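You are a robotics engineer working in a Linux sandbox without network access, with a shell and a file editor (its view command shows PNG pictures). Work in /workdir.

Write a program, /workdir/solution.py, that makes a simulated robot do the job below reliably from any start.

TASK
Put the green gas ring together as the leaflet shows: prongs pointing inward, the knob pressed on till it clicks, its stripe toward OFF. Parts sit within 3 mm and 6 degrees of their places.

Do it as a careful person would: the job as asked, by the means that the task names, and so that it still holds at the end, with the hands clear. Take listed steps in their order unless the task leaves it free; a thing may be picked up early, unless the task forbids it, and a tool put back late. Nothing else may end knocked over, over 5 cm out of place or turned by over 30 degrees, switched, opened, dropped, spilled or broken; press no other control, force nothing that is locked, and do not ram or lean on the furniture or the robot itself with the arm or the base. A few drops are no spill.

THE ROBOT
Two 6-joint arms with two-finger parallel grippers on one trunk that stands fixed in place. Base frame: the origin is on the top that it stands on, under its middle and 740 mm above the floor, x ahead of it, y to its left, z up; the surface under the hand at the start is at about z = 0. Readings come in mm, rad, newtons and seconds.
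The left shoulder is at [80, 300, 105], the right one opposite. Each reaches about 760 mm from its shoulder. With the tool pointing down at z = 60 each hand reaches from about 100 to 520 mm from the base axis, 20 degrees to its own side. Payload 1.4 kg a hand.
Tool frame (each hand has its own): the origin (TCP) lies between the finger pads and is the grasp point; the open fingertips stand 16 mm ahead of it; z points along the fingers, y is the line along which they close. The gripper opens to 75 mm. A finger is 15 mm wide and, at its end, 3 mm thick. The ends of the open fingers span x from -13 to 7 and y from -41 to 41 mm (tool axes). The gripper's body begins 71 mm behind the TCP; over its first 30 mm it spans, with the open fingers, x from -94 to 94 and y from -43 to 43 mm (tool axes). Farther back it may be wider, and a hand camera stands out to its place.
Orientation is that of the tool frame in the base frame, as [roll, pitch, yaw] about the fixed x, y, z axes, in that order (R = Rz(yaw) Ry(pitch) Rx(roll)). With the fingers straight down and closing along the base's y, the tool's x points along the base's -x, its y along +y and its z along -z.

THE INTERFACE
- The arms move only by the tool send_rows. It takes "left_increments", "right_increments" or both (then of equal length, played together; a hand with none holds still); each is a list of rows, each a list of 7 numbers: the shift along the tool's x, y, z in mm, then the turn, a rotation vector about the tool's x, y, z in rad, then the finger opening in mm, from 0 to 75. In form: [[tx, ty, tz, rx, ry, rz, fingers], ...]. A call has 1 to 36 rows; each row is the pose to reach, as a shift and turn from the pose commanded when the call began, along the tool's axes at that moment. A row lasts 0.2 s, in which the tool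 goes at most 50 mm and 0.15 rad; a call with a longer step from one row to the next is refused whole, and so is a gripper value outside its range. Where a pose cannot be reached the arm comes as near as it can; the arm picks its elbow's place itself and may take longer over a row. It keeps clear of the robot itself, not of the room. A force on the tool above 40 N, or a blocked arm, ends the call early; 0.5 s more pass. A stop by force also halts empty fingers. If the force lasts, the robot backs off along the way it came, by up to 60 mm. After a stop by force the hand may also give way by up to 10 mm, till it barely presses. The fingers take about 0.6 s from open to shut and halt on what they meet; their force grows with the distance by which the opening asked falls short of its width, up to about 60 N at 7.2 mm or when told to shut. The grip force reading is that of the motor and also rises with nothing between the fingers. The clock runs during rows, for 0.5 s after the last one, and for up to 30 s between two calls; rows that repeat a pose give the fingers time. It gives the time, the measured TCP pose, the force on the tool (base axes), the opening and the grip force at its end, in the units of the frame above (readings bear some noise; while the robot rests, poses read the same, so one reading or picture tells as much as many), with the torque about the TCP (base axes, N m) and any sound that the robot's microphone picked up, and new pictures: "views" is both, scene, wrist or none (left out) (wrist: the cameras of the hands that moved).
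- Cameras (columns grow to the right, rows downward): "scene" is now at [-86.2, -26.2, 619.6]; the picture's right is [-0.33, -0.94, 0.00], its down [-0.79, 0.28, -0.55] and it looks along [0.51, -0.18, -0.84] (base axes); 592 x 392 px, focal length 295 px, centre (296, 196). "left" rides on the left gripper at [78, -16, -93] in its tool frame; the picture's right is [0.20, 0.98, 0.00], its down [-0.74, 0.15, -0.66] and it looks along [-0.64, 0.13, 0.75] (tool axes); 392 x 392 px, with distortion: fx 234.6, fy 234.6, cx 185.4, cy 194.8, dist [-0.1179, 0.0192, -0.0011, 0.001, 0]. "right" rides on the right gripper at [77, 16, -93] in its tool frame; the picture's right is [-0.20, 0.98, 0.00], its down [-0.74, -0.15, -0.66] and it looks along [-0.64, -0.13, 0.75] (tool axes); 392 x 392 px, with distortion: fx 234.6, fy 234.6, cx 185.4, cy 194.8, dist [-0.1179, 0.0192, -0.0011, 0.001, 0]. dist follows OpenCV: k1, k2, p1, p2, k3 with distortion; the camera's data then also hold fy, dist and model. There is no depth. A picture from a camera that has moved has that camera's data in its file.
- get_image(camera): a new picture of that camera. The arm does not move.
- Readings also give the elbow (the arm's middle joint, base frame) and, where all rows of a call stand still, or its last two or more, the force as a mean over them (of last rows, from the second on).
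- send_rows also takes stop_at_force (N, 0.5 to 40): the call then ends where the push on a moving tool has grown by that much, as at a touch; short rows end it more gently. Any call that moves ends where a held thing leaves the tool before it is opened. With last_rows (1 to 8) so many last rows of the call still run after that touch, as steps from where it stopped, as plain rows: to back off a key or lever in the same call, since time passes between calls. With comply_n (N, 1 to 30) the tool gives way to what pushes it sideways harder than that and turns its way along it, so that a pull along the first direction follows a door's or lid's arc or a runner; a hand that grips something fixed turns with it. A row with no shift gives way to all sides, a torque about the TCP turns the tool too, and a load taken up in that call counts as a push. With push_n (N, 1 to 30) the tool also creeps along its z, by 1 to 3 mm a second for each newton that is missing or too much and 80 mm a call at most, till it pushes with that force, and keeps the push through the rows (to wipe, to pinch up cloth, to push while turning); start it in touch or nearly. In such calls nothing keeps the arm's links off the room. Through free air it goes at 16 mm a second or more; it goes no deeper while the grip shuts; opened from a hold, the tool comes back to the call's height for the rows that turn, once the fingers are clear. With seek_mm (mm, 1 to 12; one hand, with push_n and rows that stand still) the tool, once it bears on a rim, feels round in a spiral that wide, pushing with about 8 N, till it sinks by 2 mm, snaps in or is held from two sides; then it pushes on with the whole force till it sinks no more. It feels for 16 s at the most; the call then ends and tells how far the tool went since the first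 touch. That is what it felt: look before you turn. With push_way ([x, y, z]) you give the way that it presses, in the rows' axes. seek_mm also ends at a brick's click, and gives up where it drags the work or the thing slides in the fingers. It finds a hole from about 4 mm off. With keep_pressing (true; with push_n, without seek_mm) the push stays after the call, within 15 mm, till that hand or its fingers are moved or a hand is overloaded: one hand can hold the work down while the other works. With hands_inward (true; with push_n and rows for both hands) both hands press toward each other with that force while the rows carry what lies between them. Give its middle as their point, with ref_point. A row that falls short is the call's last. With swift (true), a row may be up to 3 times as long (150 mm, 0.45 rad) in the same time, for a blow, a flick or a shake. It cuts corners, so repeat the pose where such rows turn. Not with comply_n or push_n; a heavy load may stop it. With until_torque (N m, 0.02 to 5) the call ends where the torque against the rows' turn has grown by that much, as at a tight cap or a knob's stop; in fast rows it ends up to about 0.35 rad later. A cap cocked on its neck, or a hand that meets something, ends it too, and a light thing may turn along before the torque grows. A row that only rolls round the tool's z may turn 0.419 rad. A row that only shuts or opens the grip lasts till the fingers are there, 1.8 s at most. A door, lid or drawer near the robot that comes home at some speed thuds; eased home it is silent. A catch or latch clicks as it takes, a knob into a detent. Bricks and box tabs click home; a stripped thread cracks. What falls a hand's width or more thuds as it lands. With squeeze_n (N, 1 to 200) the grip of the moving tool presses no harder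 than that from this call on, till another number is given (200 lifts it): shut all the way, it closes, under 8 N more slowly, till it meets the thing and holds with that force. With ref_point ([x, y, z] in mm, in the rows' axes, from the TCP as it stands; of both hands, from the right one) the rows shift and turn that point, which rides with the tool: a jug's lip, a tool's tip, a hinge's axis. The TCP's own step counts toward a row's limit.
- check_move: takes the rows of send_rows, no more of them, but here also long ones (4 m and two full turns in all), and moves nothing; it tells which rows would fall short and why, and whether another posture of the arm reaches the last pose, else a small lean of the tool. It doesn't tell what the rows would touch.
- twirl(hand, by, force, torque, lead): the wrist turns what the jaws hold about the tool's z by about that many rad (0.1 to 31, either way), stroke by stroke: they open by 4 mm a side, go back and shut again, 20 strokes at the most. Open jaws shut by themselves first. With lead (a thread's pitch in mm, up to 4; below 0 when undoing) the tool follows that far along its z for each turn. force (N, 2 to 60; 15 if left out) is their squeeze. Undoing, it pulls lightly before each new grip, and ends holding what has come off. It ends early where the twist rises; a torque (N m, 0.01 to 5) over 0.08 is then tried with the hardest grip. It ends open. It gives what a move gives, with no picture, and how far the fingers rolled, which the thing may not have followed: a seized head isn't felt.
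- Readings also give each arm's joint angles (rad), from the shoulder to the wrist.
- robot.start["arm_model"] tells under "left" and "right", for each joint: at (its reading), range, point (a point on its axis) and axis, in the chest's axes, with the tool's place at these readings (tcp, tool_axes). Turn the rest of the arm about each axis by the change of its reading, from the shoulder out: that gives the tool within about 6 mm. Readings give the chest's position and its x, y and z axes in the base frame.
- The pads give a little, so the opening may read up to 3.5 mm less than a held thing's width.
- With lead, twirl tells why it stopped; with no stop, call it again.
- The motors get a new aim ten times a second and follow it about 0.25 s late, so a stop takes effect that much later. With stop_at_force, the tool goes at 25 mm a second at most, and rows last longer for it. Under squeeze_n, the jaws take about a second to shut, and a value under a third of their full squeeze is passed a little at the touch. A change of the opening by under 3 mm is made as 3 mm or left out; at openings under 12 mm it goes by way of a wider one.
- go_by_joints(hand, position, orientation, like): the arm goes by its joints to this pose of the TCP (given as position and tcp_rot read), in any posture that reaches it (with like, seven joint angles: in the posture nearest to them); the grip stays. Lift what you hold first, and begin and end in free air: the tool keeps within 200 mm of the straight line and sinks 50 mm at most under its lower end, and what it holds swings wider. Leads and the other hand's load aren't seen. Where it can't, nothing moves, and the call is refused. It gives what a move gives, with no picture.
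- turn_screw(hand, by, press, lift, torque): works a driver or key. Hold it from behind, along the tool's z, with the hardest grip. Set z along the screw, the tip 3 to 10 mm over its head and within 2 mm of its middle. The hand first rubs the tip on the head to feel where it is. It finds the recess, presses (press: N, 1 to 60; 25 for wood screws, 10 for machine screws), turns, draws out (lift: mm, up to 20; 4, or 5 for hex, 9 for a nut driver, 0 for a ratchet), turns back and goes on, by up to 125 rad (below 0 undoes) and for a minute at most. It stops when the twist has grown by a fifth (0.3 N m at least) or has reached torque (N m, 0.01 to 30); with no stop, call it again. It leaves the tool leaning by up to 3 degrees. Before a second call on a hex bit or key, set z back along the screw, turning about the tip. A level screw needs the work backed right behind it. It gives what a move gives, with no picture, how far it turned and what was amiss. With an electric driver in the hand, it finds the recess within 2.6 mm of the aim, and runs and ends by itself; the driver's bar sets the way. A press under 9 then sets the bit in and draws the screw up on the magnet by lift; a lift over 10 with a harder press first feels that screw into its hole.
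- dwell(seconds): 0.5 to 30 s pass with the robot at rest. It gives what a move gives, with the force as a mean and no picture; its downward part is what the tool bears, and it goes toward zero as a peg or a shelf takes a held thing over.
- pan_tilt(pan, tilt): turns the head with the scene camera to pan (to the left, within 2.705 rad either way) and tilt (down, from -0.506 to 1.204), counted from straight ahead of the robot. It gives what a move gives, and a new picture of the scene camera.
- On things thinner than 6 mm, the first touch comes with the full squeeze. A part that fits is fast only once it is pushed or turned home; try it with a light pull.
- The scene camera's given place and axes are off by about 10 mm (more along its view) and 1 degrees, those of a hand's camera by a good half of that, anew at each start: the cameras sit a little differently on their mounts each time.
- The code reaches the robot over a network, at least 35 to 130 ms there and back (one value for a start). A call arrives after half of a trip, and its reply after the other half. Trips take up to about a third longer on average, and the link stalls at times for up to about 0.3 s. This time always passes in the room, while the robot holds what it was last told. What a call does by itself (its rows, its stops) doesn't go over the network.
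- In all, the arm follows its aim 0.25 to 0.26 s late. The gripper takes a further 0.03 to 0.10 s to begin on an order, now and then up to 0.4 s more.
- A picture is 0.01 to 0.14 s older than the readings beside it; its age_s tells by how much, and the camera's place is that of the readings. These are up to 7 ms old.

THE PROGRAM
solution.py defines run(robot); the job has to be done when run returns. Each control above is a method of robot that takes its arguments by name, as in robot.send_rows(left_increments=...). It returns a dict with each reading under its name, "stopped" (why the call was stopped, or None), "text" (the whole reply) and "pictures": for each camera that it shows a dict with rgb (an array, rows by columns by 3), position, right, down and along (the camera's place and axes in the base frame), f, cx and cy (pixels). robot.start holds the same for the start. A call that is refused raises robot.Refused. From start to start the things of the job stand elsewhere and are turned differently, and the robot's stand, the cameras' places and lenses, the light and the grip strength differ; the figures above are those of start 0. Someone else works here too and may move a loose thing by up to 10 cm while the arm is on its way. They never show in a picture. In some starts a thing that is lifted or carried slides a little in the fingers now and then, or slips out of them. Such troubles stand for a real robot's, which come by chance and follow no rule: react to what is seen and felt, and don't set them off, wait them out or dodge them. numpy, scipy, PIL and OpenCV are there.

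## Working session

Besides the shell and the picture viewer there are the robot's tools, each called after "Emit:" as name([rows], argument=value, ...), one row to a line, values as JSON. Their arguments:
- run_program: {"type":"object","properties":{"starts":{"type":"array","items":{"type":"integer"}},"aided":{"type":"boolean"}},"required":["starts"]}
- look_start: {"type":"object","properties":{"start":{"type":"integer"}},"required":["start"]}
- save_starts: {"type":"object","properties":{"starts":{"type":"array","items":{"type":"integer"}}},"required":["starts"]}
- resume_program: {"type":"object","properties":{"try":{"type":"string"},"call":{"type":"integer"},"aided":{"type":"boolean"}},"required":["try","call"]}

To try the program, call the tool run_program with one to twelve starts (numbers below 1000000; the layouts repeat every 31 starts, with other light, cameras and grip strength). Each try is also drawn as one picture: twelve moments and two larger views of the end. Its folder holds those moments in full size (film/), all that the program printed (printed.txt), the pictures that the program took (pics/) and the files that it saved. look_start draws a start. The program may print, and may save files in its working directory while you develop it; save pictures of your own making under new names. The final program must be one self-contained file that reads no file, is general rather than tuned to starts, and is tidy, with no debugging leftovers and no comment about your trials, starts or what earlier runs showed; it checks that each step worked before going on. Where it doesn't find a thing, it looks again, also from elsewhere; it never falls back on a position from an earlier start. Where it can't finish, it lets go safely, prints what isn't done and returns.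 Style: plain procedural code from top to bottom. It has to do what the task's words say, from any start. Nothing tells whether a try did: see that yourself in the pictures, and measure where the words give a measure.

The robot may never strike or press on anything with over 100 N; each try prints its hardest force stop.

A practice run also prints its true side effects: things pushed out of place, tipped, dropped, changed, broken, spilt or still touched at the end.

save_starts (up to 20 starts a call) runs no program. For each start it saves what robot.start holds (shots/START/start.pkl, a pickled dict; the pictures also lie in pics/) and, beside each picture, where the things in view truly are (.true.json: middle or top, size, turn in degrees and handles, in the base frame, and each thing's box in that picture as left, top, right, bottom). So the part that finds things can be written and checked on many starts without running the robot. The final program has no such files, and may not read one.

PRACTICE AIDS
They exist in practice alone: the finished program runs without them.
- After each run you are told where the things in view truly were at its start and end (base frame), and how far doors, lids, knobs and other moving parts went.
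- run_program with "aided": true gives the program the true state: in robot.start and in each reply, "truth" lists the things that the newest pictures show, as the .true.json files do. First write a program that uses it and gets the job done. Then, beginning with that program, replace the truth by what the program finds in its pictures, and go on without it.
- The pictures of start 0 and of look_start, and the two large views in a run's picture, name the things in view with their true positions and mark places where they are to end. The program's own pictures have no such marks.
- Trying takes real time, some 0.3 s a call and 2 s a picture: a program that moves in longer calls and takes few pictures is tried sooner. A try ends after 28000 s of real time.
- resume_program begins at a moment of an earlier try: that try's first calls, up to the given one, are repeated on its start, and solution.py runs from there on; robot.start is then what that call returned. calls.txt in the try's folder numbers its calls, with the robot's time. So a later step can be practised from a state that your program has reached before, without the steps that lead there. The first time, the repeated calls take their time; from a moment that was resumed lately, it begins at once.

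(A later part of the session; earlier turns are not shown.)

```bash
cd /workdir; cat src/k_hand.py
```

```text
# ---------------------------------------------------------------------------
# Taking a part and putting it down, by what the hand's camera shows
# ---------------------------------------------------------------------------

SHIVER = np.array([0.6, 1.3, -1.3, 1.1, 1.1, 1.1]) * DEG
HOVER, KNOB_PUSH = 4.5, 30
ASIDE = [(0, 0), (0, 0), (2.2, 0), (-2.2, 0), (0, 2), (0, -2)]


def shiver(hand, poses, strengths):
    """Moves through poses with shivering joints, which undoes their friction; their sag is aimed off."""
    aims = []
    for i, (T, strength) in enumerate(zip(poses, strengths)):
        q = np.clip(joints_for(hand, T) + now["sag"][hand], LOWEST, HIGHEST)
        swing = SHIVER * np.minimum(1, np.minimum(q - LOWEST, HIGHEST - q) / np.abs(SHIVER))
        aims.append(forward(hand, q - (-1) ** i * strength * swing * np.clip(fold_gap(hand, q, span(hand)) / 15, 0.4, 1)))
    move(hand, line(now["aim"][hand], aims[0])[:-1] + aims)


def settle(hand, T, mm=0.8, point=(0, 0, 0)):
    """Brings a point of the tool to its place at T with a dying shiver, and learns the sag. False if it stays far off."""
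    sag, strengths = now["sag"][hand], np.r_[0, np.linspace(0.9, 0.1, 14), 0, 0]
    for _ in range(4):
        shiver(hand, [T] * len(strengths), strengths)
        now["sag"][hand] = np.clip(now["sag"][hand] + 0.5 * (joints_for(hand, T) - joints(hand)), -1.2 * DEG, 1.2 * DEG)
        miss = apply(T, point) - apply(tool(hand), point)
        trace("     settle", miss, now["sag"][hand] / DEG * [1, 1, 1, DEG, DEG, DEG], leeway(joints_for(hand, T)))
        if norm(miss * [1, 1, 0.4]) < mm:
            return True
    if norm(miss) > 4.5:
        now["sag"][hand] = sag
    return norm(miss) < 4.5


def slide(hand, shift, mm=4.0):
    """Shifts the tool in a straight line from where it is aimed."""
    T = true_tool(hand, inverse(hand, now["aim"][hand]))
    aims = [aim_for(hand, U) for U in line(T, pose(shift) @ T, mm)]
    move(hand, aims + aims[-1:])


def rack_near(shot, T):
    """The rack's slots look alike: this is T, or a place one slot along that fits the picture clearly better."""
    def merit(y):
        fit = locate(shot, loaded("rack"), inv(camera_of(shot)) @ T @ pose([0, y, 0]), spread(6, 6, 4, 1, 1, 2.5), tries=2)
        return (fit["merit"] if fit else 0) + 0.05 * (y == 0)

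    return T @ pose([0, max((0, SLOT_PITCH, -SLOT_PITCH), key=merit), 0])


def see_base(shot, base):
    """Where the stove or the rack is, as this picture shows it. Prongs may lean in the rack, so they count little there."""
    shot, slot = without_load(shot), "stove" if base == "stove" else "loose"
    if base == "rack":
        suppose(slot, rack_near(shot, where("rack")), on_table(6, 2.5))
        fit = sight_standing(shot, slot, loaded(base, weight=0.2), 0.4)
    else:
        fit = sight_standing(shot, slot, loaded(base), 0.27)
    if fit is None:
        raise Lost(base)
    note(base, place_of(slot))
    return camera_of(shot) @ fit["pose"]


def see_thing(shot, name, mm):
    """Where a part is, as this picture shows it, if it is within about mm of where it was."""
    site = things[name]
    if site["on"]:
        return see_base(shot, site["on"]) @ site["pose"]
    suppose("loose", site["pose"], spread(mm, mm, 3, 0.001, 0.001, 0.1 if kind_of(name)["round"] else 2 * mm))
    fit = sight_standing(shot, "loose", shape_of(name), 0.42)
    if fit is None:
        raise Lost(name)
    note(name, flat(*place_of("loose")[:2, 3], yaw_of(place_of("loose"))))
    if name == "knob" and turned_round(shot, fit["pose"]):
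        raise Lost(name)
    return camera_of(shot) @ fit["pose"]


def turned_round(shot, T):
    """Whether the knob at T (camera frame) shows its stripe at the wrong end of the fin."""
    points = np.array([[[(s * x, y, 26.9) for y in np.linspace(-2.5, 2.5, 7)] for x in range(5, 13)] for s in (1, -1)])
    grey = sample(brightness(shot, shape_of("knob"), 0.6), project(shot, apply(T, points)).reshape(16, 7, 2))
    stripe, plain = np.median(grey.max(1).reshape(2, 8), axis=1)
    return stripe < plain and unit(inv(T)[:3, 3] - 26.9 * UP)[2] > 0.35


def holding(hand):
    return reading(hand, "gripper_width") > 0.45 * now["held"][hand]["grip"]["width"]


def edge_on(held):
    return held["grip"]["width"] == PRONG_THICKNESS


def see_held(hand, site, pressed=False):
    """Updates where the part sits in the hand, and gives the pose of the site under it, from a new picture."""
    held, shot, blockers = now["held"][hand], snap(hand), []
    if not holding(hand):
        raise Setback(f"the {held['name']} has left the fingers")
    base = see_base(shot, site["on"]) if site["on"] else np.eye(4)
    behind = inv(camera_of(shot)) @ base
    if edge_on(held):
        follow_prong(shot, held, behind @ site["pose"])
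        return base @ site["pose"]
    if site["on"]:
        own = apply(inv(mount(hand)) @ held["pose"], held["shape"]["triangles"])
        shot["free"] = shot["free"] & ~lined(shot, loaded(site["on"]), behind, [own])
        blockers = [apply(behind, loaded(site["on"])["triangles"])]
    follow_part(shot, held, blockers, pressed)
    return base @ site["pose"]


def follow_part(shot, held, blockers, pressed):
    """Fits the held part where it was in the fingers and farther off; it has slid if that explains the picture better."""
    hand = shot["hand"]
    doubt = held["doubt"] + (in_fingers(held, 0.5, 0.7) if pressed else in_fingers(held, 0.15, 0.15))
    wide = doubt + in_fingers(held, 0.8, 3.5) + spread(0, 0, 5, 0, 0, 0)
    fit, slid = (locate(shot, held["shape"], inv(mount(hand)) @ held["pose"], covariance, blockers) for covariance in (doubt, wide))
    trace("   held", held["name"], *[f["share"] if f else None for f in (fit, slid)])
    if slid and slid["merit"] > max(0.45, fit["share"] + 0.03 if fit else 0):
        trace("SLID", held["name"], twist_to(inv(mount(hand)) @ held["pose"], slid["pose"]))
        fit, doubt = slid, wide
    if fit and fit["merit"] > 0.35:
        held.update(pose=mount(hand) @ fit["pose"], doubt=np.linalg.inv(np.linalg.inv(doubt) + 0.5 * fit["information"]))


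def in_fingers(held, mm, degrees):
    """The covariance of a held part's pose, which the pads leave free mainly within their plane."""
    A = adjoint(inv(held["pose"]))
    across, twist = min(mm, 0.6), min(degrees, 2.5 if held["name"] == "dish" else 1.0)
    return A @ spread(mm, across, mm, twist, degrees, twist) @ A.T


def approach(name, site, choices):
    """Goes to look at a part from above the first of these legs' grips that the robot finds in reach."""
    for leg in choices[:60]:
        hand, grip = leg["hand"], leg["grip"]
        park(other(hand))
        set_fingers(hand, grip["opening"])
        hold, leave = (in_room(s) @ pose(R=rz(turn)) @ grip["pose"]
                       for s, turn in ((things[name], leg["turn"]), (site, leg["last_turn"])))
        near = pose(rise_at(name, things[name], grip)) @ hold
        inward = pose(4 * unit((foot(hand) - hold[:3, 3]) * [1, 1, 0]) - 2 * UP)
        if (can_stand(hand, pose(rise_at(name, site, grip)) @ leave, leave)
                and travel(hand, raised(hand, joints_for(hand, near), 35), [aim_for(hand, T) for T in (near, inward @ hold)])):
            return leg
    raise Setback(f"no way to take the {name}")


def take(name, leg, site):
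    hand, grip = leg["hand"], pose(R=rz(leg["turn"])) @ leg["grip"]["pose"]
    T, rise = where(name), rise_at(name, things[name], leg["grip"])
    for _ in range(4):
        settle(hand, pose(rise) @ T @ grip, 0.8)
        T = see_thing(snap(hand), name, 3)
        miss = twist_to(pose(rise) @ T @ grip, tool(hand))
        if norm(miss[:2]) < 1.2 and norm(miss[3:]) < 1.2 * DEG:
            break
    for _ in range(3):
        shift = (T @ grip)[:3, 3] - tool(hand)[:3, 3]
        if abs(shift[2]) > 0.6:
            slide(hand, shift * [0, 0, 1])
    for _ in range(3):
        T = see_thing(snap(hand), name, 1.5)
        off = twist_to(tool(hand), T @ grip)
        trace("grip", name, off)
        if norm(off[:3]) < 2.4 or norm(off[:3]) > 10:
            break
        settle(hand, T @ grip, 1.2)
    if norm(off[:3]) > 3.5:
        raise Setback(f"the fingers do not come round the {name}")
    set_fingers(hand, 0)
    width = reading(hand, "gripper_width")
    if width < 1.4 or abs(width - leg["grip"]["width"]) > 3.8:
        raise Lost(name)
    inside = nudge(np.eye(4), off * [1, 0, 1, 0, 1, name == "knob" and leg["grip"]["width"] > 20]) @ inv(grip)
    held = now["held"][hand] = dict(name=name, shape=shape_of(name), grip=leg["grip"], pose=inside,
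                                    sites=(site, things[name]), tries=0, snaps=now["snaps"],
                                    slid=0.0, sure=True, felt=False, looks=0, loosened=0.0)
    held["doubt"] = in_fingers(held, 1.2, 1.5)
    if edge_on(held):
        begin_prong(held)
    forget(name)
    slide(hand, rise + 3 * UP)
    see_held(hand, held["sites"][1])


def carry(hand, site):
    """Brings the held part over a site and gives its place there, turned as suits the arm."""
    held = now["held"][hand]
    name, grip = held["name"], dict(held["grip"], pose=inv(held["pose"]))
    held["felt"] = False
    park(other(hand))
    for _, turn in stances(hand, name, site, [grip], 0)[0][:8]:
        seat = site["pose"] @ pose(R=rz(turn))
        hold = in_room(dict(site, pose=seat)) @ grip["pose"]
        near = pose(rise_at(name, site, grip)) @ hold
        if travel(hand, raised(hand, joints_for(hand, near), 25), [aim_for(hand, T) for T in (near, hold)]):
            return dict(site, pose=seat)
    raise Setback(f"no way to carry the {name}")


def see_miss(hand, site, pressed=False):
    """The site's pose and how far the held part is from it, as a new picture shows them."""
    seat = see_held(hand, site, pressed)
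    return seat, twist_to(seat, tool(hand) @ now["held"][hand]["pose"])


def hover(hand, seat, point, mm):
    """Settles the held part at a point in the seat's frame."""
    inside = now["held"][hand]["pose"]
    return settle(hand, seat @ pose(point) @ inv(inside), mm, inside[:3, 3])


def creep(hand, seat, start, end):
    """Shivers the held part from one point in the seat's frame to another; gives how far from the seat the readings have it."""
    inside = now["held"][hand]["pose"]
    points = [start] * 3 + list(np.linspace(start, end, int(np.clip(abs(end[2] - start[2]) / 0.9, 2, 24)))) + [end] * 3
    shiver(hand, [seat @ pose(point) @ inv(inside) for point in points], [0.6] * (len(points) - 3) + [0.4, 0.2, 0])
    return twist_to(seat, tool(hand) @ inside)


def feel_length(hand, seat, height):
    """Lowers the prong's foot from that height onto the seat's rim, which tells for sure how far it has slid."""
    held = now["held"][hand]
    hover(hand, seat, [-7, 3.5, height], 2)
    press(hand, 2)
    slid = twist_to(seat, tool(hand) @ held["gripped"])[2] - KINDS["prong"]["entry"]
    trace("FELT", slid, held["slid"])
    slide(hand, (8 if slid > -6 else 24) * UP)
    if slid > -6:
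        held.update(pose=held["gripped"] @ pose(-slid * UP), felt=True, loosened=held["loosened"] + max(slid, 0))
        begin_prong(held)


def line_up(hand, site):
    """Holds the part just over its place. Gives the place's pose, and whether the part has got there."""
    held = now["held"][hand]
    low = (kind_of(held["name"])["entry"] if site["on"] else 3) + HOVER
    for look in range(8):
        seat, miss = see_miss(hand, site)
        trace("align", held["name"], miss)
        if held["slid"] > 5 and site["on"]:
            feel_length(hand, seat, low + 5)
        elif abs(miss[2] - low) < 4 and norm(miss[:2]) < 1.2 + 0.3 * look and norm(miss[3:] * [1, 1, 0.5]) < (0.7 + 0.2 * look) * DEG:
            return seat, True
        elif miss[2] > low + 22 or norm(miss[:2]) > 5 or (look < 2 and miss[2] > low + 5 and not held["sure"]):
            hover(hand, seat, (low + 12) * UP, 3)
        elif not hover(hand, seat, low * UP, 1.2):
            break
    return seat, False


def press(hand, force, **options):
    """Lowers the tool till it pushes straight down with that force."""
    T = tool(hand)
    way = twist_to(aim_for(hand, T), aim_for(hand, pose(-UP) @ T))[:3]
    call("send_rows", **rows_to(hand, [now["aim"][hand]] * (3 if options else 14)), push_n=force,
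         push_way=list(map(float, way)), **options)
    trace("press", now["reading"]["text"].split("\n"), reading(hand, "contact_force"))
    take_aim(hand)


def let_go(hand, site):
    held = now["held"].pop(hand)
    grip = held["grip"]
    set_fingers(hand, min(grip["opening"], grip["width"] + (14 if grip["width"] < 60 else 7)))
    note(held["name"], site["pose"], site["on"])
    slide(hand, (grip["clear"] + 2 - 0.7 * max((inv(held["pose"]) - grip["pose"])[2, 3], 0)) * UP)


def goes_home(hand, site, seat):
    """Shivers the part into its seat, and presses the knob till it clicks. False if it stays on the rim or does not click."""
    held = now["held"][hand]
    entry = kind_of(held["name"])["entry"]
    miss = (entry + HOVER) * UP
    for depth in (entry - 8, -3):
        miss = creep(hand, seat, miss[:3], [*miss[:2], depth])
        trace("sink", held["name"], miss)
        if miss[2] > entry - 2:
            break
    if held["name"] == "knob" and miss[2] < 6.5:
        for options in ({"seek_mm": 3}, {}):
            press(hand, KNOB_PUSH, **options)
            if now["snaps"] > held["snaps"]:
                trace("after", "knob", np.zeros(6))
                return True
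    if not edge_on(held):
        _, miss = see_miss(hand, site, True)
    trace("after", held["name"], miss)
    return held["name"] != "knob" and miss[2] < 0.45 * entry + 0.5 and norm(miss[:2]) < 6.5 and norm(miss[3:5]) < 7 * DEG


def put(hand, site):
    """Sets the held part down. On the stove or rack it is aimed a little aside after misses."""
    site, held = carry(hand, site), now["held"][hand]
    if not site["on"]:
        line_up(hand, site)
        press(hand, 2)
        return let_go(hand, site)
    for attempt, aside in enumerate(ASIDE):
        seat, there = line_up(hand, site)
        if there and goes_home(hand, site, seat @ pose([*aside, 0])):
            return let_go(hand, site)
        stuck = twist_to(seat, tool(hand) @ held["pose"])[:3]
        free = creep(hand, seat, stuck, stuck + (kind_of(held["name"])["entry"] + HOVER) * UP)
        held.update(loosened=held["loosened"] + 1.5, evidence=None)
        if edge_on(held) and attempt in (0, 3):
            feel_length(hand, seat, free[2])
    raise Setback(f"the {held['name']} does not go into its place")


def see_placed(shot, name, site):
    """The fit of a part at a site on the stove or rack, with how far it is from there; None if that is out of sight."""
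    base = inv(camera_of(shot)) @ see_base(shot, site["on"])
    blockers = [apply(base, loaded(site["on"], name)["triangles"])]
    fit = locate(shot, shape_of(name), base @ site["pose"], spread(2, 2, 3, 3, 3, 0.1 if kind_of(name)["round"] else 4), blockers)
    if fit is None or fit["amount"] < 25:
        return None
    fit["miss"] = twist_to(base @ site["pose"], fit["pose"])
    trace("placed", name, fit["share"], int(fit["amount"]), fit["miss"])
    return fit


def check_placed(name, shot):
    """Makes sure that a part sits as it should, looking from elsewhere as long as there is doubt."""
    site, fits = things[name], []
    for look in range(3):
        shot = look_at(in_room(site)[:3, 3], 190) if look else shot
        if shot and (fit := see_placed(shot, name, site)):
            if fit["share"] > 0.33 and np.abs(fit["miss"][:3]).max() < 3 and norm(fit["miss"][3:5]) < 5 * DEG:
                return
            fits.append(fit)
    if len(fits) < 2:
        return
    best = max(fits, key=lambda fit: fit["share"])
    if best["share"] < 0.33:
        raise Lost(name)
    note(name, nudge(site["pose"], best["miss"] * [1, 1, 1, 0, 0, 0]), site["on"])
    if site["on"] == "stove":
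        now["amiss"].add(name)
    raise Setback(f"the {name} does not sit right")
```

```bash
cd /workdir; cat src/l_find.py src/m_run.py
```

```text
# ---------------------------------------------------------------------------
# Finding things: the head's camera suggests places, and a hand's camera confirms them
# ---------------------------------------------------------------------------

# Against the table, as logarithms: the least and most brightness, and the least and most of blue over red.
LOOKS = {"dish": (-1.3, -0.2, 0.15, 0.8), "ring": (-1.2, 0.3, -2.0, -0.45), "head": (-0.4, 0.6, -0.03, 0.12),
         "cap": (-1.5, -0.35, -0.06, 0.1), "knob": (-2.2, -0.45, -0.06, 0.12)}


def robot_balls(eye):
    """The mast's foot and both arms with their loads, but for the lower arm that carries this camera."""
    balls = [(-30, 0, 0, 45)]
    for hand in SIDE:
        (shoulder, elbow, wrist, roller), T = links(hand, joints(hand))
        base = foot(hand) * [1, 1, 0]
        balls += [(*(base + [x, y, 0]), 16) for x in (-18, 0, 18) for y in range(-84, 85, 14)]
        balls += [(*p, 34) for p in np.linspace(base + 20 * UP, shoulder, 5)]
        balls += [(*p, r) for p, r in zip(np.linspace(shoulder, elbow, 12), np.linspace(34, 54, 12))]
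        if hand != eye:
            balls += [(*p, 38) for p in [*np.linspace(elbow, wrist, 10), roller]]
            balls += [(*apply(T, ball[:3]), max(ball[3], 18)) for ball in carried_balls(hand)]
    return np.array(balls)


def beside_robot(shot, camera):
    mask, balls = np.zeros(shot["rgb"].shape[:2], np.uint8), robot_balls(shot.get("hand"))
    for X, radius in zip(apply(inv(camera), balls[:, :3]), balls[:, 3]):
        if X[2] > max(radius, 0.45 * norm(X)):
            cv2.circle(mask, tuple(project(shot, X).round().astype(int)), int(radius * shot["f"] / X[2]), 1, -1)
    return mask == 0


def close_shot(hand):
    shot = without_load(snap(hand))
    return dict(shot, camera=camera_of(shot), free=shot["free"] & beside_robot(shot, camera_of(shot)))


def survey():
    """Pictures of the whole table from the head and the hands, with the folded arms turned one way and then another."""
    shots = []
    for turn in (0.0, OUTWARD):
        for hand in SIDE:
            rest(hand, folded_posture(turn))
        for pan in (-0.75, 0.0, 0.75):
            shot = dict(call("pan_tilt", pan=pan, tilt=0.95)["pictures"]["scene"])
            shot["camera"] = pose(shot["position"], np.array([shot["right"], shot["down"], shot["along"]]).T)
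            shots.append(dict(shot, free=beside_robot(shot, shot["camera"])))
    return shots + [close_shot(hand) for hand in SIDE]


def look_at(point, distance=240):
    """A picture of a point from the nearest hand that can see it, each time from somewhere else; or None."""
    now["looks"] += 1
    for hand in sorted(SIDE, key=lambda h: norm(point - foot(h)) + 200 * (h in now["held"])):
        if viewpoints(hand, point, distance):
            park(other(hand))
            calibrate(hand)
            if any(travel(hand, q) for q in viewpoints(hand, point, distance, now["looks"])[:8]):
                return close_shot(hand)
    return None


def calibrate(hand):
    """Learns the camera's mount from the fingers, and the joints' offsets from unlike views of the stove."""
    if hand in now["calibrated"]:
        return
    for opening in (20, 75):
        set_fingers(hand, opening)
        sight_fingers(snap(hand))
    seen = []
    for q in viewpoints(hand, apply(where("stove"), [-20, 0, 60]), 210, now["looks"]):
        if len(seen) < 3 and all(abs(q[5] - p[5]) > 0.6 for p in seen) and travel(hand, q):
            see_base(snap(hand), "stove")
            seen.append(q)
    now["calibrated"].add(hand)


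def settled_fit(shot, shape, T, covariance):
    """The fit of a shape near T (base frame), with its pose put back flat on the table."""
    fit = locate(shot, shape, inv(shot["camera"]) @ T, covariance, tries=3)
    if fit:
        U = shot["camera"] @ fit["pose"]
        eye, middle = shot["camera"][:3, 3], U[:3, 3]
        fit["place"] = flat(*(eye + (middle - eye) * eye[2] / (eye[2] - middle[2]))[:2], yaw_of(U))
    return fit


def stove_in(shot, thorough):
    """The stove's fit in a picture from the head, or None. It is sought near what looks green, or all over the table."""
    centre, radius = np.array([300.0, 0.0]), 700
    if not thorough:
        places = grid_round(centre, radius, 6) + 30 * UP
        X = apply(inv(shot["camera"]), places)
        u, v = project(shot, X[in_picture(shot, X)]).round().astype(int).T
        red, green, blue = np.log(shot["rgb"][v, u] + 4.0).T
        greens = places[in_picture(shot, X)][(green - red > 0.3) & (green - blue > 0) & (green - blue < 0.4)]
        if (greens[:, 0] < 600).sum() < 8:
            return None
        centre, radius = np.median(greens[greens[:, 0] < 600], axis=0), 230
    found = scan(shot, loaded("stove"), centre, radius, np.arange(-75, 76, 5) * DEG, 6)
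    fits = [settled_fit(shot, loaded("stove"), T, spread(8, 8, 8, 1.5, 1.5, 3)) for _, T in found]
    return max([fit for fit in fits if fit and fit["share"] > 0.5], key=evidence, default=None)


def evidence(fit):
    return fit["share"] * min(fit["amount"], 120)


def find_stove():
    """Finds the stove and, the first time, what stands round it."""
    shots = survey()
    fits = [fit for shot in shots if (fit := stove_in(shot, False))] or [fit for shot in shots if (fit := stove_in(shot, True))]
    if not fits:
        raise Lost("stove")
    T = max(fits, key=evidence)["place"]
    trace("  stove", [int(100 * f["share"]) for f in fits])
    note("stove", T)
    suppose("stove", T, on_table(14, 2))
    if "frame" not in room:
        room["frame"] = T
        find_leaflet(shots)
        for names in (["rack"], list(LOOKS)):
            for _, name, place in best_apart([s for shot in shots for s in spot(shot, names, T[:3, 3], 560)]):
                note(name, place)
        widen_fence()
    now["lost"].discard("stove")
    if shot := look_at(apply(T, [-20, 0, 60])):
        see_base(shot, "stove")


def find_leaflet(shots):
    """Makes the leaflet behind the stove an obstacle; if it cannot be made out, all the room where it might stand."""
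    stove, found = where("stove"), []
    for shot in shots:
        for score, T in scan(shot, BASES["leaflet"], apply(stove, [190, 0, 0]), 190, yaw_of(stove) + np.arange(-18, 19, 3) * DEG, 7)[:2]:
            fit = settled_fit(shot, BASES["leaflet"], T, spread(5, 5, 6, 1, 1, 2))
            if fit and score > 0.41 and fit["share"] > 0.62:
                found.append((score * fit["share"], fit["place"]))
    if found:
        note_leaflet(max(found, key=lambda f: f[0])[1], 25)
    else:
        obstacles["leaflet"], room["back"] = leaning_box(stove @ pose([135, 0, 0]), -330, 330), 150
    widen_fence()


def note_leaflet(T, pad):
    things["leaflet"] = dict(pose=T, on=None)
    obstacles["leaflet"] = leaning_box(T @ pose([-pad, 0, 0]), -210 - pad, 210 + pad)
    room["back"] = (inv(room["frame"]) @ T)[0, 3]


def measure_leaflet():
    now["lost"].discard("leaflet")
    if "leaflet" in things and (shot := look_at(apply(where("leaflet"), [20, 0, 40]), 340)):
        suppose("loose", where("leaflet"), on_table(14, 1.5))
        fit = sight_standing(shot, "loose", BASES["leaflet"], 0.5)
        trace("  leaflet", fit and fit["share"], where("leaflet")[:2, 3], place_of("loose")[:2, 3])
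        if fit:
            note_leaflet(place_of("loose"), 8)


def widen_fence():
    """Sets the fence round all places that the kit has been seen at."""
    room["kit"] += [apply(where(name), circle(radius_of(name), 0, 8)) for name in things if name in obstacles and name != "leaflet"]
    sideways = apply(inv(room["frame"]), np.vstack(room["kit"]))[:, 1]
    fence(room["frame"], room["back"], min(sideways.min(), -300), max(sideways.max(), 300))


def unlikeness(shot, name, T):
    """How far the colours on and round a part at T (camera frame) are from those of that part on the bare table."""
    body = covered(shot, shape_of(name), T, 0).astype(np.uint8)
    size = np.sqrt(body.sum())
    inside = ~widened(1 - body, 1) & shot["free"]
    around = widened(body, int(3 + size / 6)) & ~widened(body, int(2 + size / 20)) & shot["free"]
    if inside.sum() < 0.4 * body.sum() or around.sum() < 8:
        return 1.0
    colours = np.log(shot["rgb"] + 4.0)
    table = np.median(colours[around], axis=0)
    part, near = np.median(colours[inside], axis=0) - table, colours[around] - table
    darkest, brightest, reddest, bluest = LOOKS[name]

    def beyond(value, low, high):
        return max(low - value, value - high, 0)

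    return (0.6 * np.mean((np.abs(near.mean(1)) > 0.25) | (np.ptp(near, axis=1) > 0.12))
            + 0.3 * beyond(part.mean(), darkest, brightest) + 2 * beyond(part[2] - part[0], reddest, bluest)
            + 2 * beyond(table[0] - table[2], -0.14, 0.18))


def spot(shot, names, centre, radius):
    """(rating, name, pose) for the places where a picture seems to show one of these things on the table."""
    shot, view = dict(shot), inv(shot["camera"])
    for name, site in things.items():
        if name in obstacles and name not in names and site["on"] not in names and (name not in LOOKS or site["on"]):
            shot["free"] = shot["free"] & ~covered(shot, shape_of(name), view @ where(name), 2)
    fixed = [obstacles[name] for name in ("stove", "leaflet", "wall", "mast", *SIDE)]
    found = []
    for name in names:
        shape = loaded(name) if name == "rack" else shape_of(name)
        yaws, step = {"rack": (np.arange(0, 360, 12), 8), "knob": (np.arange(0, 360, 45), 4)}.get(name, ([0], 4))
        for _, T in scan(shot, shape, centre, radius, np.multiply(yaws, DEG), step):
            fit = settled_fit(shot, shape, T, spread(step, step, 4, 1, 1, 180 / len(yaws) if len(yaws) > 1 else 0.1))
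            if fit and name == "knob" and turned_round(shot, fit["pose"]):
                fit = settled_fit(shot, shape, fit["place"] @ pose(R=rz(np.pi)), spread(2, 2, 4, 1, 1, 8))
            if fit and gaps(fit["place"][None, :3, 3] + 30 * UP, 0, fixed).min() > -25:
                whole = visible_edges(shot, shape, fit["pose"], cropped=False)["weight"].sum()
                rating = fit["share"] * min(1, 0.3 + fit["amount"] / whole)
                found.append((rating - (unlikeness(shot, name, fit["pose"]) if name in LOOKS else 0), name, fit["place"]))
    return sorted([sighting for sighting in found if sighting[0] > 0.25], key=lambda sighting: -sighting[0])


def best_apart(sightings):
    """The best sighting of each thing, where no better one of another thing lies."""
    best = []
    for rating, name, T in sorted(sightings, key=lambda sighting: -sighting[0]):
        if all(name != n and norm((T - U)[:3, 3]) > 0.9 * (radius_of(name) + radius_of(n)) for _, n, U in best):
            best.append((rating, name, T))
    return best


def rivals(name):
    """The things that are looked for together, so that none is taken for another."""
    held = [h["name"] for h in now["held"].values()]
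    return [name] if name == "rack" else [n for n in LOOKS if n not in held and (n == name or not on_stove(n))]


def places_to_look(name):
    """Where it was last; what new pictures suggest; what the arms hide from the head; and then all round the stove."""
    stove, last = where("stove")[:3, 3], now["last place"].get(name)
    if last is not None:
        yield from (last, last)
    shots = survey()
    sightings = [s for shot in shots for s in spot(shot, rivals(name), stove, 620)]
    yield from [T[:3, 3] for rating, n, T in best_apart(sightings) if n == name and rating > 0.4]
    eye = shots[0]["camera"][:3, 3]
    hidden_places = [eye + (foot(hand) * [1, 1, 0] + z * UP - eye) * eye[2] / (eye[2] - z) for hand in SIDE for z in (150, 350)]
    places = [p for p in hidden_places if norm(p - stove) < 560] + [T[:3, 3] for _, n, T in sightings if n == name][:4]
    places += sorted(grid_round(stove, 520, 170), key=lambda p: norm(p - (stove if last is None else last)))
    for i, place in enumerate(places):
        if gaps(place[None], 0, [obstacles["wall"]])[0] > 80 and all(norm(place - p) > 60 for p in places[:i]):
            yield place


def found_at(name, sites):
    """Looks for a part at these sites of the stove or rack, the nearest to its last place first."""
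    for site in sorted(sites, key=lambda site: norm(in_room(site)[:3, 3] - now["last place"][name])):
        for _ in range(2):
            shot = look_at(apply(in_room(site), [0, 0, 20]), 190)
            fit = shot and see_placed(shot, name, site)
            if fit and fit["share"] > 0.5 and norm(fit["miss"][:2]) < 4 and fit["miss"][2] < 10:
                now["lost"].discard(name)
                note(name, site["pose"], site["on"])
                check_placed(name, shot)
                return True
    return False


def find_prong(name):
    if not found_at(name, free_sites()):
        raise Hopeless(f"the {name} has fallen")


def find(name):
    """Searches for the rack or a loose part till a hand's camera shows it clearly."""
    if name in ORDER[:4] and norm((now["last place"].get(name, np.inf) - where("stove")[:3, 3])[:2]) < 25:
        if found_at(name, [dict(pose=kind_of(name)["seats"][0], on="stove")]):
            return
    for place in places_to_look(name):
        for _ in range(3):
            shot = look_at(place)
            sightings = best_apart(spot(shot, rivals(name), place, 260)) if shot else []
            trace("  spot", name, " ".join(f"{n} {r:.2f}" for r, n, _ in sightings))
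            for rating, n, T in sightings:
                if rating > 0.46 and (n == name or n not in things or norm((where(n) - T)[:3, 3]) < 140):
                    note(n, T)
                    now["lost"].discard(n)
            if name not in now["lost"]:
                return widen_fence()
            place = next((T[:3, 3] for _, n, T in sightings if n == name), None)
            if place is None:
                break
    raise Setback(f"the {name} is nowhere to be seen")


# ---------------------------------------------------------------------------
# The job
# ---------------------------------------------------------------------------

MOST_SETBACKS, MOST_SECONDS = 14, 2700


def begin(robot):
    now.clear()
    now.update({"robot": robot, "reading": robot.start, "aim": {}, "held": {}, "calibrated": set(), "setbacks": 0,
                "opening": {hand: 75.0 for hand in SIDE}, "sag": {hand: np.zeros(6) for hand in SIDE},
                "lost": {"stove", "leaflet", "rack", *LOOKS}, "last place": {}, "searched": set(), "looks": 0,
                "failed grips": [], "leg": None, "amiss": set(), "snaps": 0})
    begin_belief()
    begin_room()
    things.clear()
    things.update({name: dict(pose=slot, on="rack") for name, slot in zip(PRONGS, SLOTS)})
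    for hand in SIDE:
        take_aim(hand)
        with suppress(Setback):
            rest(hand, folded_posture(joints(hand)[0]))


def fetch(name, site, choices):
    """Picks up a part, if it is still where it was; else only learns where it is."""
    for hand in {leg["hand"] for leg in choices[:1]} - now["calibrated"]:
        park(other(hand))
        return calibrate(hand)
    leg, before = approach(name, site, choices), where(name)
    see_thing(snap(leg["hand"]), name, 5)
    if norm((where(name) - before)[:3, 3]) < 15:
        trace("LEG", name, leg["hand"], leg["cost"], round(-np.arcsin(leg['grip']['pose'][2,0])/DEG), leg['grip']['width'] + (leg['grip']['clear'] == 46), site['on'], site['pose'][:2,3].round())
        now["leg"] = leg
        take(name, leg, site)


def deliver(hand):
    """Puts the held part at its site or, where that has failed, back where it came from, to be taken anew."""
    held = now["held"][hand]
    site = held["sites"][held["tries"] % 2]
    held["tries"] += 1
    put(hand, site)
    now["leg"] = None
    if site["on"] and held["name"] != "knob":
        check_placed(held["name"], snap(hand))


def final_check():
    """Looks once more at the parts that lie loose on top."""
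    shot = look_at(apply(where("stove"), [0, 0, 90]), 220)
    for name in ("cap", *PRONGS):
        check_placed(name, shot)
    trace("knob", shot and see_placed(shot, "knob", things["knob"]) and "")


def step():
    """Does the next thing that is needed. True when the job is done."""
    unsought = [name for name in ("rack", *LOOKS) if name in now["lost"] - now["searched"]]
    fallen = [name for name in PRONGS if name in now["lost"]]
    name = next((name for name in ORDER if not seated(name)), None)
    if "stove" in now["lost"]:
        find_stove()
    elif "leaflet" in now["lost"]:
        measure_leaflet()
    elif unsought:
        now["searched"].add(unsought[0])
        find(unsought[0])
    elif now["held"]:
        deliver(*now["held"])
    elif name is None:
        final_check()
        return True
    elif name in PRONGS and "rack" in now["lost"]:
        find("rack")
    elif fallen:
        find_prong(fallen[0])
    elif name in now["lost"]:
        find(name)
    elif now["amiss"]:
        fetch(*plan_part(min(now["amiss"])))
    else:
        fetch(*(plan_prong() if name in PRONGS else plan_part(name)))
    return False


def lose(name):
    now["lost"].add(name)
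    now["searched"].discard(name)
    if name in ORDER and name in things:
        now["last place"][name] = where(name)[:3, 3] * [1, 1, 0]
        forget(name)


def recover(setback):
    """Notes what is lost and gets the hands up and clear."""
    if now["leg"]:
        now["failed grips"].append((now["leg"]["hand"], now["leg"]["grip"]))
    if isinstance(setback, Lost):
        lose(setback.name)
    for hand in SIDE:
        if hand in now["held"] and not holding(hand):
            held = now["held"].pop(hand)
            now["last place"][held["name"]] = (tool(hand) @ held["pose"])[:3, 3] * [1, 1, 0]
            lose(held["name"])
        if hand not in now["held"] and now["opening"][hand] == 0:
            set_fingers(hand, min(reading(hand, "gripper_width") + 14, 75))
        if tool(hand)[2, 3] < 150:
            lift(hand)


def work():
    """Goes step by step till the job is done, and tries again after a setback."""
    while now["setbacks"] < MOST_SETBACKS and now["reading"]["time_s"] < MOST_SECONDS:
        try:
            if step():
                return
        except Setback as setback:
            trace("SETBACK", setback)
            now["setbacks"] += 1
            with suppress(Setback):
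                recover(setback)
    raise Hopeless("too much went wrong")


def set_aside(hand):
    """Leaves the held part where it came from, on a bare place of the table or, failing that, on what is under it."""
    held = now["held"][hand]
    for site in [held["sites"][1], *bare_sites(held["name"], tool(hand)[:3, 3])]:
        with suppress(Setback):
            if hand in now["held"] and holding(hand):
                put(hand, site)
    with suppress(Setback):
        if hand in now["held"]:
            press(hand, 2)
            press(hand, 2)
            set_fingers(hand, now["held"].pop(hand)["grip"]["opening"])


def run(robot):
    begin(robot)
    try:
        work()
    except Hopeless as reason:
        print(f"Giving up: {reason}.")
    for hand in SIDE:
        if hand in now["held"]:
            set_aside(hand)
        with suppress(Setback):
            if not park(hand):
                lift(hand)
    todo = [name for name in ORDER if not seated(name)]
    print("Not done: " + ", ".join(todo) if todo else "The gas ring is put together.")
```

```bash
cd /workdir/dev; cat lay.py q10.py hook.py t5.py v0.py build.py; cat tr.sh sv.py
```

```text
from v0 import *
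import json,sys
NM={'gas ring body':'stove','enamel drip dish':'dish','burner head':'head','brass flame ring':'ring','burner cap':'cap','gas ring knob':'knob','support rack':'rack'}
def truths(s):
    out=[]
    for f in glob.glob(f'/workdir/shots/{s}/**/*.true.json',recursive=True):
        j=json.load(open(f));out+=j['things'] if isinstance(j,dict) else j
    return out
def layout(s):
    L={};tr=truths(s)
    for t in tr:
        if t['name'] in NM: L[NM[t['name']]]=flat(*t['centre'][:2],(t['yaw']+90)*DEG)
    L['stove']=L['stove']@pose([8,0,0])
    if 'rack' not in L:
        P=[t for t in tr if 'prong' in t['name']];c=np.unique([t['centre'] for t in P],axis=0).mean(0)
        L['rack']=flat(*c[:2],(P[0]['yaw']+180)*DEG)@pose([-20,0,0])
    for t in tr:
        if t['name']=='leaflet':
            T=flat(*t['centre'][:2],(t['yaw']+90)*DEG)@pose([-96,0,0])
            if abs(apply(inv(L['stove']),T[:3,3])[1])<250:L['leaflet']=T
    return L
if __name__=='__main__':
  def looks_free(p,r):return True
  import v0;v0.looks_free=looks_free
  for s in map(int,sys.argv[1:]):
    L=layout(s);begin_belief();begin_room();things.clear();t0=time.time()
    for n,T in L.items():
        if n!='leaflet':note(n,T)
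    obstacles['leaflet']=box(L.get('leaflet',L['stove']@pose([140,0,0]))@pose(R=ry(LEAFLET_LEAN)),[0,-210,-50],[100,210,297])
    for k in range(4):note(f'prong {k}',SLOTS[k],'rack')
    txt=[];todo=[f'prong {k}' for k in range(4)]
    for n in ['dish','head','ring','cap']+['prong']*4+['knob']:
        if n=='prong':n,goal=next_prong(todo);todo.remove(n)
        else:goal=free_seats(n)[0]
        if n not in things:continue
        t=''
        for it in range(4):
            site,lg=plan(n,goal)
            if not lg:t+='FAIL';note(n,goal['pose'],'stove');break
            g=lg[0]['grip'];t+='%s%+d%s(%.0f)'%(lg[0]['hand'][0],-np.arcsin(g['pose'][2,0])/DEG,'' if g['opening']==kind_of(n)['grips'][0]['opening'] else '*',lg[0]['cost']-5);note(n,site['pose'],site['on'])
            if site is goal:break
            t+='>'
        txt.append(n[0]+':'+t)
    print(s,' '.join(txt),'%.0fs'%(time.time()-t0),flush=True)
from v0 import *
for r,k in (('026_start32',-1),('026_start57',-1),('025_start79',-1),('025_start48',-1)):
    state(r,k);now['failed grips']=[]
    for n in PRONGS:forget(n)
    for n,s in zip(PRONGS,SLOTS):note(n,s,'rack')
    for it in range(8):
        if all(seated(n) for n in PRONGS):break
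        t0=time.time();n,site,lg=plan_prong();g=lg[0]['grip'];print('  ',n,site['on'],lg[0]['hand'],round(lg[0]['cost'],1),g['clear'],g['width'],round(-np.arcsin(g['pose'][2,0])/DEG),'%.1fs'%(time.time()-t0));note(n,site['pose'],site['on'])
import pickle,time,copy
np.set_printoptions(precision=2, suppress=True, linewidth=200)
SHAPES={};LOG=[];SHOTS=[];TXT=open('trace.txt','w')
def trace(*a):
    def f(x):
        if isinstance(x,np.ndarray) and x.shape==(6,):return str(x/[1,1,1,DEG,DEG,DEG])
        if isinstance(x,list) and x and isinstance(x[0],str):return ' | '.join(l for l in x if not l.startswith(('left_','right_','chest','head pan','time_s','truth')) and 'picture' not in l)[:400]
        if isinstance(x,(float,np.floating)):return '%.2f'%x
        return str(x)
    if a[0]=='SETBACK':LOG.append(copy.deepcopy(dict(why=str(a[1]),things=things,obstacles=obstacles,belief=belief,room=room,now={k:v for k,v in now.items() if k!='robot'})))
    print('%.0f #%d'%(now['reading']['time_s'],len(SHOTS)-1),*map(f,a),file=TXT,flush=True)
_snap=snap
def snap(hand):
    s=_snap(hand);s['n']=len(SHOTS);h=now['held'].get(hand)
    SHOTS.append(dict(shot={k:v for k,v in s.items()},fits=[],truth=TRUTH[0],tool=tool(hand),held=h and dict(name=h['name'],pose=h['pose']),t=now['reading']['time_s']))
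    if h and TRUTH[0]:
        c=apply(tool(hand)@h['pose'],sum(bounds(h['shape']))/2)
        ts=[t for t in TRUTH[0] if h['name'].split()[0] in t['name'].replace('gas ring','')]
        if ts:
            t=min(ts,key=lambda t:norm(c-t['centre']));trace('   true',apply(inv(tool(hand)),t['centre']).round(1),(t['centre']-c).round(1),t.get('tilt'),t.get('yaw'),reading(hand,'gripper_width'))
    return s
TRUTH=[None];T0=time.time();CAP=2300;MAXSET=7
class Abort(Exception):pass
class Spy:
    def __init__(s,r):s.r=r;s.Refused=r.Refused;s.start=r.start;TRUTH[0]=r.start.get('truth')
    def __getattr__(s,k):
        def f(**kw):
            if time.time()-T0>CAP or now.get('setbacks',0)>=MAXSET:raise Abort()
            x=getattr(s.r,k)(**kw)
            if x.get('truth'):TRUTH[0]=x['truth']
            if 'reading' in now and any(w in x['text'] for w in ('sound','heard','click','thud')):trace('SOUND',k,x['text'].split('\n'),[q for q in x if not q.startswith(('left','right'))])
            return x
        return f
_locate=locate
def locate(shot,shape,guess,cov,blockers=(),**k):
    f=_locate(shot,shape,guess,cov,blockers,**k)
    if 'camera' in shot and 'tries' in k:return f
    if 'n' in shot:SHOTS[shot['n']]['fits'].append(dict(shape=SHAPES.setdefault((len(shape['edges']),float(shape['edges'][:,:3].sum())),shape),free=np.packbits(shot['free']),guess=guess,cov=cov,blockers=[b.astype(np.float32) for b in blockers],fit=f,C=camera_of(shot) if 'hand' in shot else None))
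    trace('   fit',len(shape['edges']),*(('None',) if f is None else (f['share'],f['merit'],int(f['amount']),twist_to(guess,f['pose']))))
    return f
def dump(): pickle.dump(dict(log=LOG,shots=SHOTS),open('log.pkl','wb'))
_take_aim=take_aim
def take_aim(hand):
    r=now['reading']
    if r.get('stopped') or 'out of reach' in r['text']:trace('STOP',r.get('stopped'),r['text'].split('\n'))
    _take_aim(hand)
_in_reach=in_reach
def in_reach(hand,aims):
    ok=_in_reach(hand,aims)
    if not ok:trace('  no reach',hand,inverse(hand,aims[-1]).round(2).tolist(),len(aims),now['why'][:200])
    return ok
_run=run
_survey=survey
def survey():
    S=_survey()
    for s in S[:6]:s['n']=len(SHOTS);SHOTS.append(dict(shot=dict(s),fits=[],t=now['reading']['time_s']))
    return S
_find=find
def find(name):
    trace('FIND',name);_find(name);trace('FOUND',name,where(name)[:2,3].round(),round(yaw_of(where(name))/DEG))
_find_stove=find_stove
def find_stove():
    trace('FIND stove');_find_stove();trace('FOUND stove',' '.join('%s %.0f,%.0f'%(n[:2],*where(n)[:2,3]) for n in things if not things[n]['on']))
def run(robot):
    global T0
    T0=time.time()
    try:_run(Spy(robot))
    except Abort:print('aborted',round(time.time()-T0))
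    finally:
        trace('real',round(time.time()-T0),'cpu',round(time.process_time()))
        LOG.append(copy.deepcopy(dict(why='end',things=things,obstacles=obstacles,belief=belief,room=room,now={k:v for k,v in now.items() if k!='robot'})));dump()
import pickle,time,glob
for f in sorted(glob.glob('/workdir/src/*.py')): exec(compile(open(f).read(),f,'exec'))
from data import load,save,grid,ortho
def trace(*a):pass
np.set_printoptions(precision=2, suppress=True, linewidth=200)
def draw(shot,items,sc=3,box=None):
    im=cv2.resize(shot['rgb'],None,fx=sc,fy=sc,interpolation=cv2.INTER_CUBIC)
    for it in items:
        shape,T=it[:2]
        if len(it)>3 and it[3] is not None:shot=dict(shot,free=np.unpackbits(it[3])[:shot['free'].size].reshape(shot['free'].shape)>0)
        e=visible_edges(shot,shape,T,it[2] if len(it)>2 else ())
        if not len(e['points']):continue
        uv=project(shot,apply(T,e['points']))
        for (u,v),s in zip(uv,e['sign']):
            cv2.circle(im,(int(round((u+.5)*sc-.5)),int(round((v+.5)*sc-.5))),1 if sc>2 else 0,(255,0,0) if s else (0,255,0),-1)
    if box is not None: im=im[max(0,int(box[1]*sc)):int(box[3]*sc),max(0,int(box[0]*sc)):int(box[2]*sc)]
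    return np.ascontiguousarray(im)
def ba(build,P,free,obs,reaches=(3,3,2,2,1.5,1.5),pw=0.05,verbose=True):
    """obs: dicts with shot,T,guess,prior,blockers(optional),group(optional: shared object pose given C cam pose)"""
    P={k:v+(np.random.rand()*.01 if k in free else 0) for k,v in P.items()}
    for reach in reaches:
        M=build(P);dM=[]
        for k in free:
            for e in (1e-4,-1e-4):
                M2=build({**P,k:P[k]+e})
                if M2['edges'].shape==M['edges'].shape:break
            dM.append((M2['edges'][:,:3]-M['edges'][:,:3])/e)
        dM=np.stack(dM,-1);n=len(free)
        Z=[]
        for o in obs:
            e=visible_edges(o['shot'],M,o['T'],o.get('blockers',()))
            if len(e['index'])<10:continue
            off,clear,J=match_edges(o['shot'],M,e,o['T'],reach)
            Jp=(J[:,:3,None]*dM[e['index']]).sum(1)
            Z.append([o,off,clear*e['weight'],J,Jp,np.zeros(6),e['weight'].sum()])
        dp=np.zeros(n)
        for it in range(4):
            H=np.eye(n)*pw;g=np.zeros(n);tmp=[];sh=[]
            for z in Z:
                o,off,c,J,Jp,st,am=z
                miss=off-J@st-Jp@dp;w=c/(1+(miss/(.4*reach))**2)**2
                A=np.linalg.inv((J.T*w)@J+o['prior']);B=(J.T*w)@Jp;b=(J.T*w)@off+o['prior']@twist_to(o['T'],o['guess'])
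                H+=(Jp.T*w)@Jp-B.T@A@B;g+=(Jp.T*w)@off-B.T@A@b;tmp.append((A,B,b))
                o['share']=(c*np.exp(-.5*(miss/.7)**2)).sum()/am;sh.append(o['share'])
                o['info']=(J.T*w)@J
            dp=np.linalg.solve(H,g)
            for z,(A,B,b) in zip(Z,tmp):z[5]=A@(b-B@dp)
        for z in Z:z[0]['T']=nudge(z[0]['T'],z[5])
        for k,d in zip(free,dp):P[k]+=d
        if verbose:print(reach,'share %.3f'%np.mean(sh),'max step %.2f'%abs(dp).max())
    sd=np.sqrt(np.diag(np.linalg.inv(H)))
    print(', '.join(f'{k}={P[k]:.2f}({s:.2f})' for k,s in zip(free,sd)))
    return P
def scatter(x,y,c=None,title='',W=520,H=400):
    x,y=np.asarray(x,float),np.asarray(y,float);im=np.full((H,W,3),255,np.uint8)
    c=np.zeros(len(x)) if c is None else np.asarray(c,float)
    col=cv2.applyColorMap((255*(c-c.min())/(np.ptp(c)+1e-9)).astype(np.uint8)[:,None],cv2.COLORMAP_JET)[:,0,::-1]
    X=lambda v:int(50+(W-60)*(v-x.min())/(np.ptp(x)+1e-9));Y=lambda v:int(H-25-(H-50)*(v-y.min())/(np.ptp(y)+1e-9))
    for k in np.linspace(0,1,6):
        u,v=x.min()+k*np.ptp(x),y.min()+k*np.ptp(y)
        cv2.line(im,(X(u),25),(X(u),H-25),(225,)*3);cv2.line(im,(50,Y(v)),(W-10,Y(v)),(225,)*3)
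        cv2.putText(im,'%.3g'%u,(X(u)-25,H-8),0,.4,(0,0,0));cv2.putText(im,'%.3g'%v,(2,Y(v)),0,.4,(0,0,0))
    for a,b,k in zip(x,y,col):cv2.circle(im,(X(a),Y(b)),2,tuple(map(int,k)),-1)
    cv2.putText(im,title+' c %.3g..%.3g'%(c.min(),c.max()),(50,15),0,.5,(0,0,0));return im

def state(run,k=0):
    S=pickle.load(open(f'/workdir/runs/{run}/log.pkl','rb'))['log'][k]
    for n in ('things','obstacles','belief','now','room'):globals()[n].clear();globals()[n].update(S[n])
    print(S['why'])
import sys,glob
s=''.join(open(f).read() for f in sorted(glob.glob('/workdir/src/*.py')))
for f in sys.argv[1:]: s+='\n\n'+open('/workdir/dev/'+f).read()
s=s.rstrip('\n')+'\n'
compile(s,'solution.py','exec');open('/workdir/solution.py','w').write(s);print(len(s.splitlines()),'lines')
#!/bin/bash
# tr.sh RUN from to [all]
awk -v a=$2 -v b=$3 '{n=substr($2,2)+0} n>=a&&n<=b' /workdir/runs/$1/trace.txt | { if [ -z "$4" ]; then grep -v "settle\|   fit"; else cat; fi; } | sed -E 's/(left|right) joints allow a turn about the tool.s z of: \[[^]]*\] \|?//; s/the commanded pose is now the measured one//g; s/the (left|right) tool went since the first touch/went/g' | grep -v "STOP stopped in row 3" | cut -c1-${W:-170}
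from v0 import *
import sys
L=pickle.load(open(f'/workdir/runs/{sys.argv[1]}/log.pkl','rb'))['shots']
ids=[int(a) for a in sys.argv[2:] if a.lstrip('-').isdigit()];raw='raw' in sys.argv
sc=2 if len(ids)<=6 else 1.5 if len(ids)<=9 else 1
ims=[]
for i in ids:
    x=L[i];s=dict(x['shot']);s['rgb']=(255*(s['rgb']/255)**.75).astype(np.uint8)
    im=draw(s,[] if raw else [(f['shape'],f['fit']['pose'] if f['fit'] else f['guess'],f['blockers'],f.get('free')) for f in x['fits']],sc,(20,0,372,290) if 'hand' in s else None)
    cv2.putText(im,str(i),(5,20),0,.7,(255,255,0),2);ims.append(im)
save('a',grid(ims,{1:1,2:2,4:2}.get(len(ids),3 if len(ids)<=9 else 5)))
```

```bash
cd /workdir; python3 dev/sum.py 027 2>&1 | cut -c1-220 | head -70; ls runs/027_start20; cat runs/027_start20/printed.txt | tail
```

```text
027_start11 775s  |diL8 2 |heL8 1 |riL16 3 |caL8 -0 |prL8d 0 |prL8d -0 |prL8d 2 |prL8d 1 |knL8e snap#106 0
027_start14 874s  |diL0 3 |heL8 1 |riL23 2 |caL8 -1 |prL8d 2 |prL8d -1 |prL8d felt#82(6/6) 1 |prL8d -1 |prL8d 1 |prL16d 1 |knL0 snap#119 0
027_start15 877s  |diL8 3 |heL8 2 |riL16 2 |caL8 1 |prL0d -1 |prL16d -2 |prL0d 1 |prL0d 1 |prL8d felt#101(6/6) -0 |knL-10 snap#115 0
027_start2 958s  |diL8 <#26 lost sight of the dish> Fdi#26 |diL0 2 |heL8 1 |riL8 2 |caL16 0 |prR16d 1 |prL16d 2 |prR16d 0 |prL8d -2 |prL29d 1 |prR16d 1 |knL23 snap#127 0
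027_start20 353s  |diL8 2 |heL8 2 <#46 the ring is out of reach>*************
027_start23 1150s  |diL8 3 |heL0 2 |riL0 -0 |caL16 1 |prR16d 1 |prL23d felt#76(4/14) 11#79 felt#79(1/2) 13#82 3 |prR16d 0 |prL0d 2 |prR16d 1 |prL16d -0 |prR16d 1 |knR16 snap#143 0
027_start5 832s  |diL8 3 |heL8 1 |riL16 2 |caL8 -0 |prL0d 0 |prL8d 1 |prL8d 2 |prL0d 1 |prL0d 2 |knL0 snap#108 0 <#111 lost sight of the prong 2>
027_start6 592s  <#11 lost sight of the stove> |diR8 2 |heR-10 -0 |riR23 2 |caR-10 -0 |prR-10d <#79 stopped in row 11 (right hand): the held thing left the tool; the comm> <#79 the right arm was stopped: stopped in row 1
027_start65 1147s  |diL8 3 |heL0 2 |riL-27 <#46 lost sight of the ring> Fri#46 |riL8 1 |caL8 -1 |prR16d felt#75(-0/11) 3 |prL16d 1 |prR16d 1 |prL8d -2 |prR16d felt#116(-1/12) 1 |prL8d felt#126(8/7) 2 |prR16d felt#139(-1/
027_start70 1003s  |diL8 2 |heL0 -0 |riL8 2 |caL0 -1 |prR23d 2 |prL16d 0 |prR23d felt#93(-2/17) 3 |prL8d -2 |prL23d 1 |prR23d felt#123(-0/19) 1 |knL29 snap#137 0
027_start79 1008s  |diR8 3 |heR8 2 |riR8 1 |caR8 -0 |prR23d 1 |prR16d -1 |prR-19d -0 |prR8d -1 |prR46 14#106 felt#106(0/-0) 14#109 15#111 1 |prR39e S#125(4mm,3d) 1#125 |knR8 snap#133 0
027_start9 771s  |diL8 2 |heL0 -0 |riL29 2 |caL8 -1 |prL8d 2 |prL8d 1 |prL-10d 2 |prL8d 1 |prL8d 2 |knL8 snap#107 0
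calls.txt
film
film.png
log.pkl
pics
printed.txt
solution.py
trace.txt
Giving up: too much went wrong.
aborted 812
```

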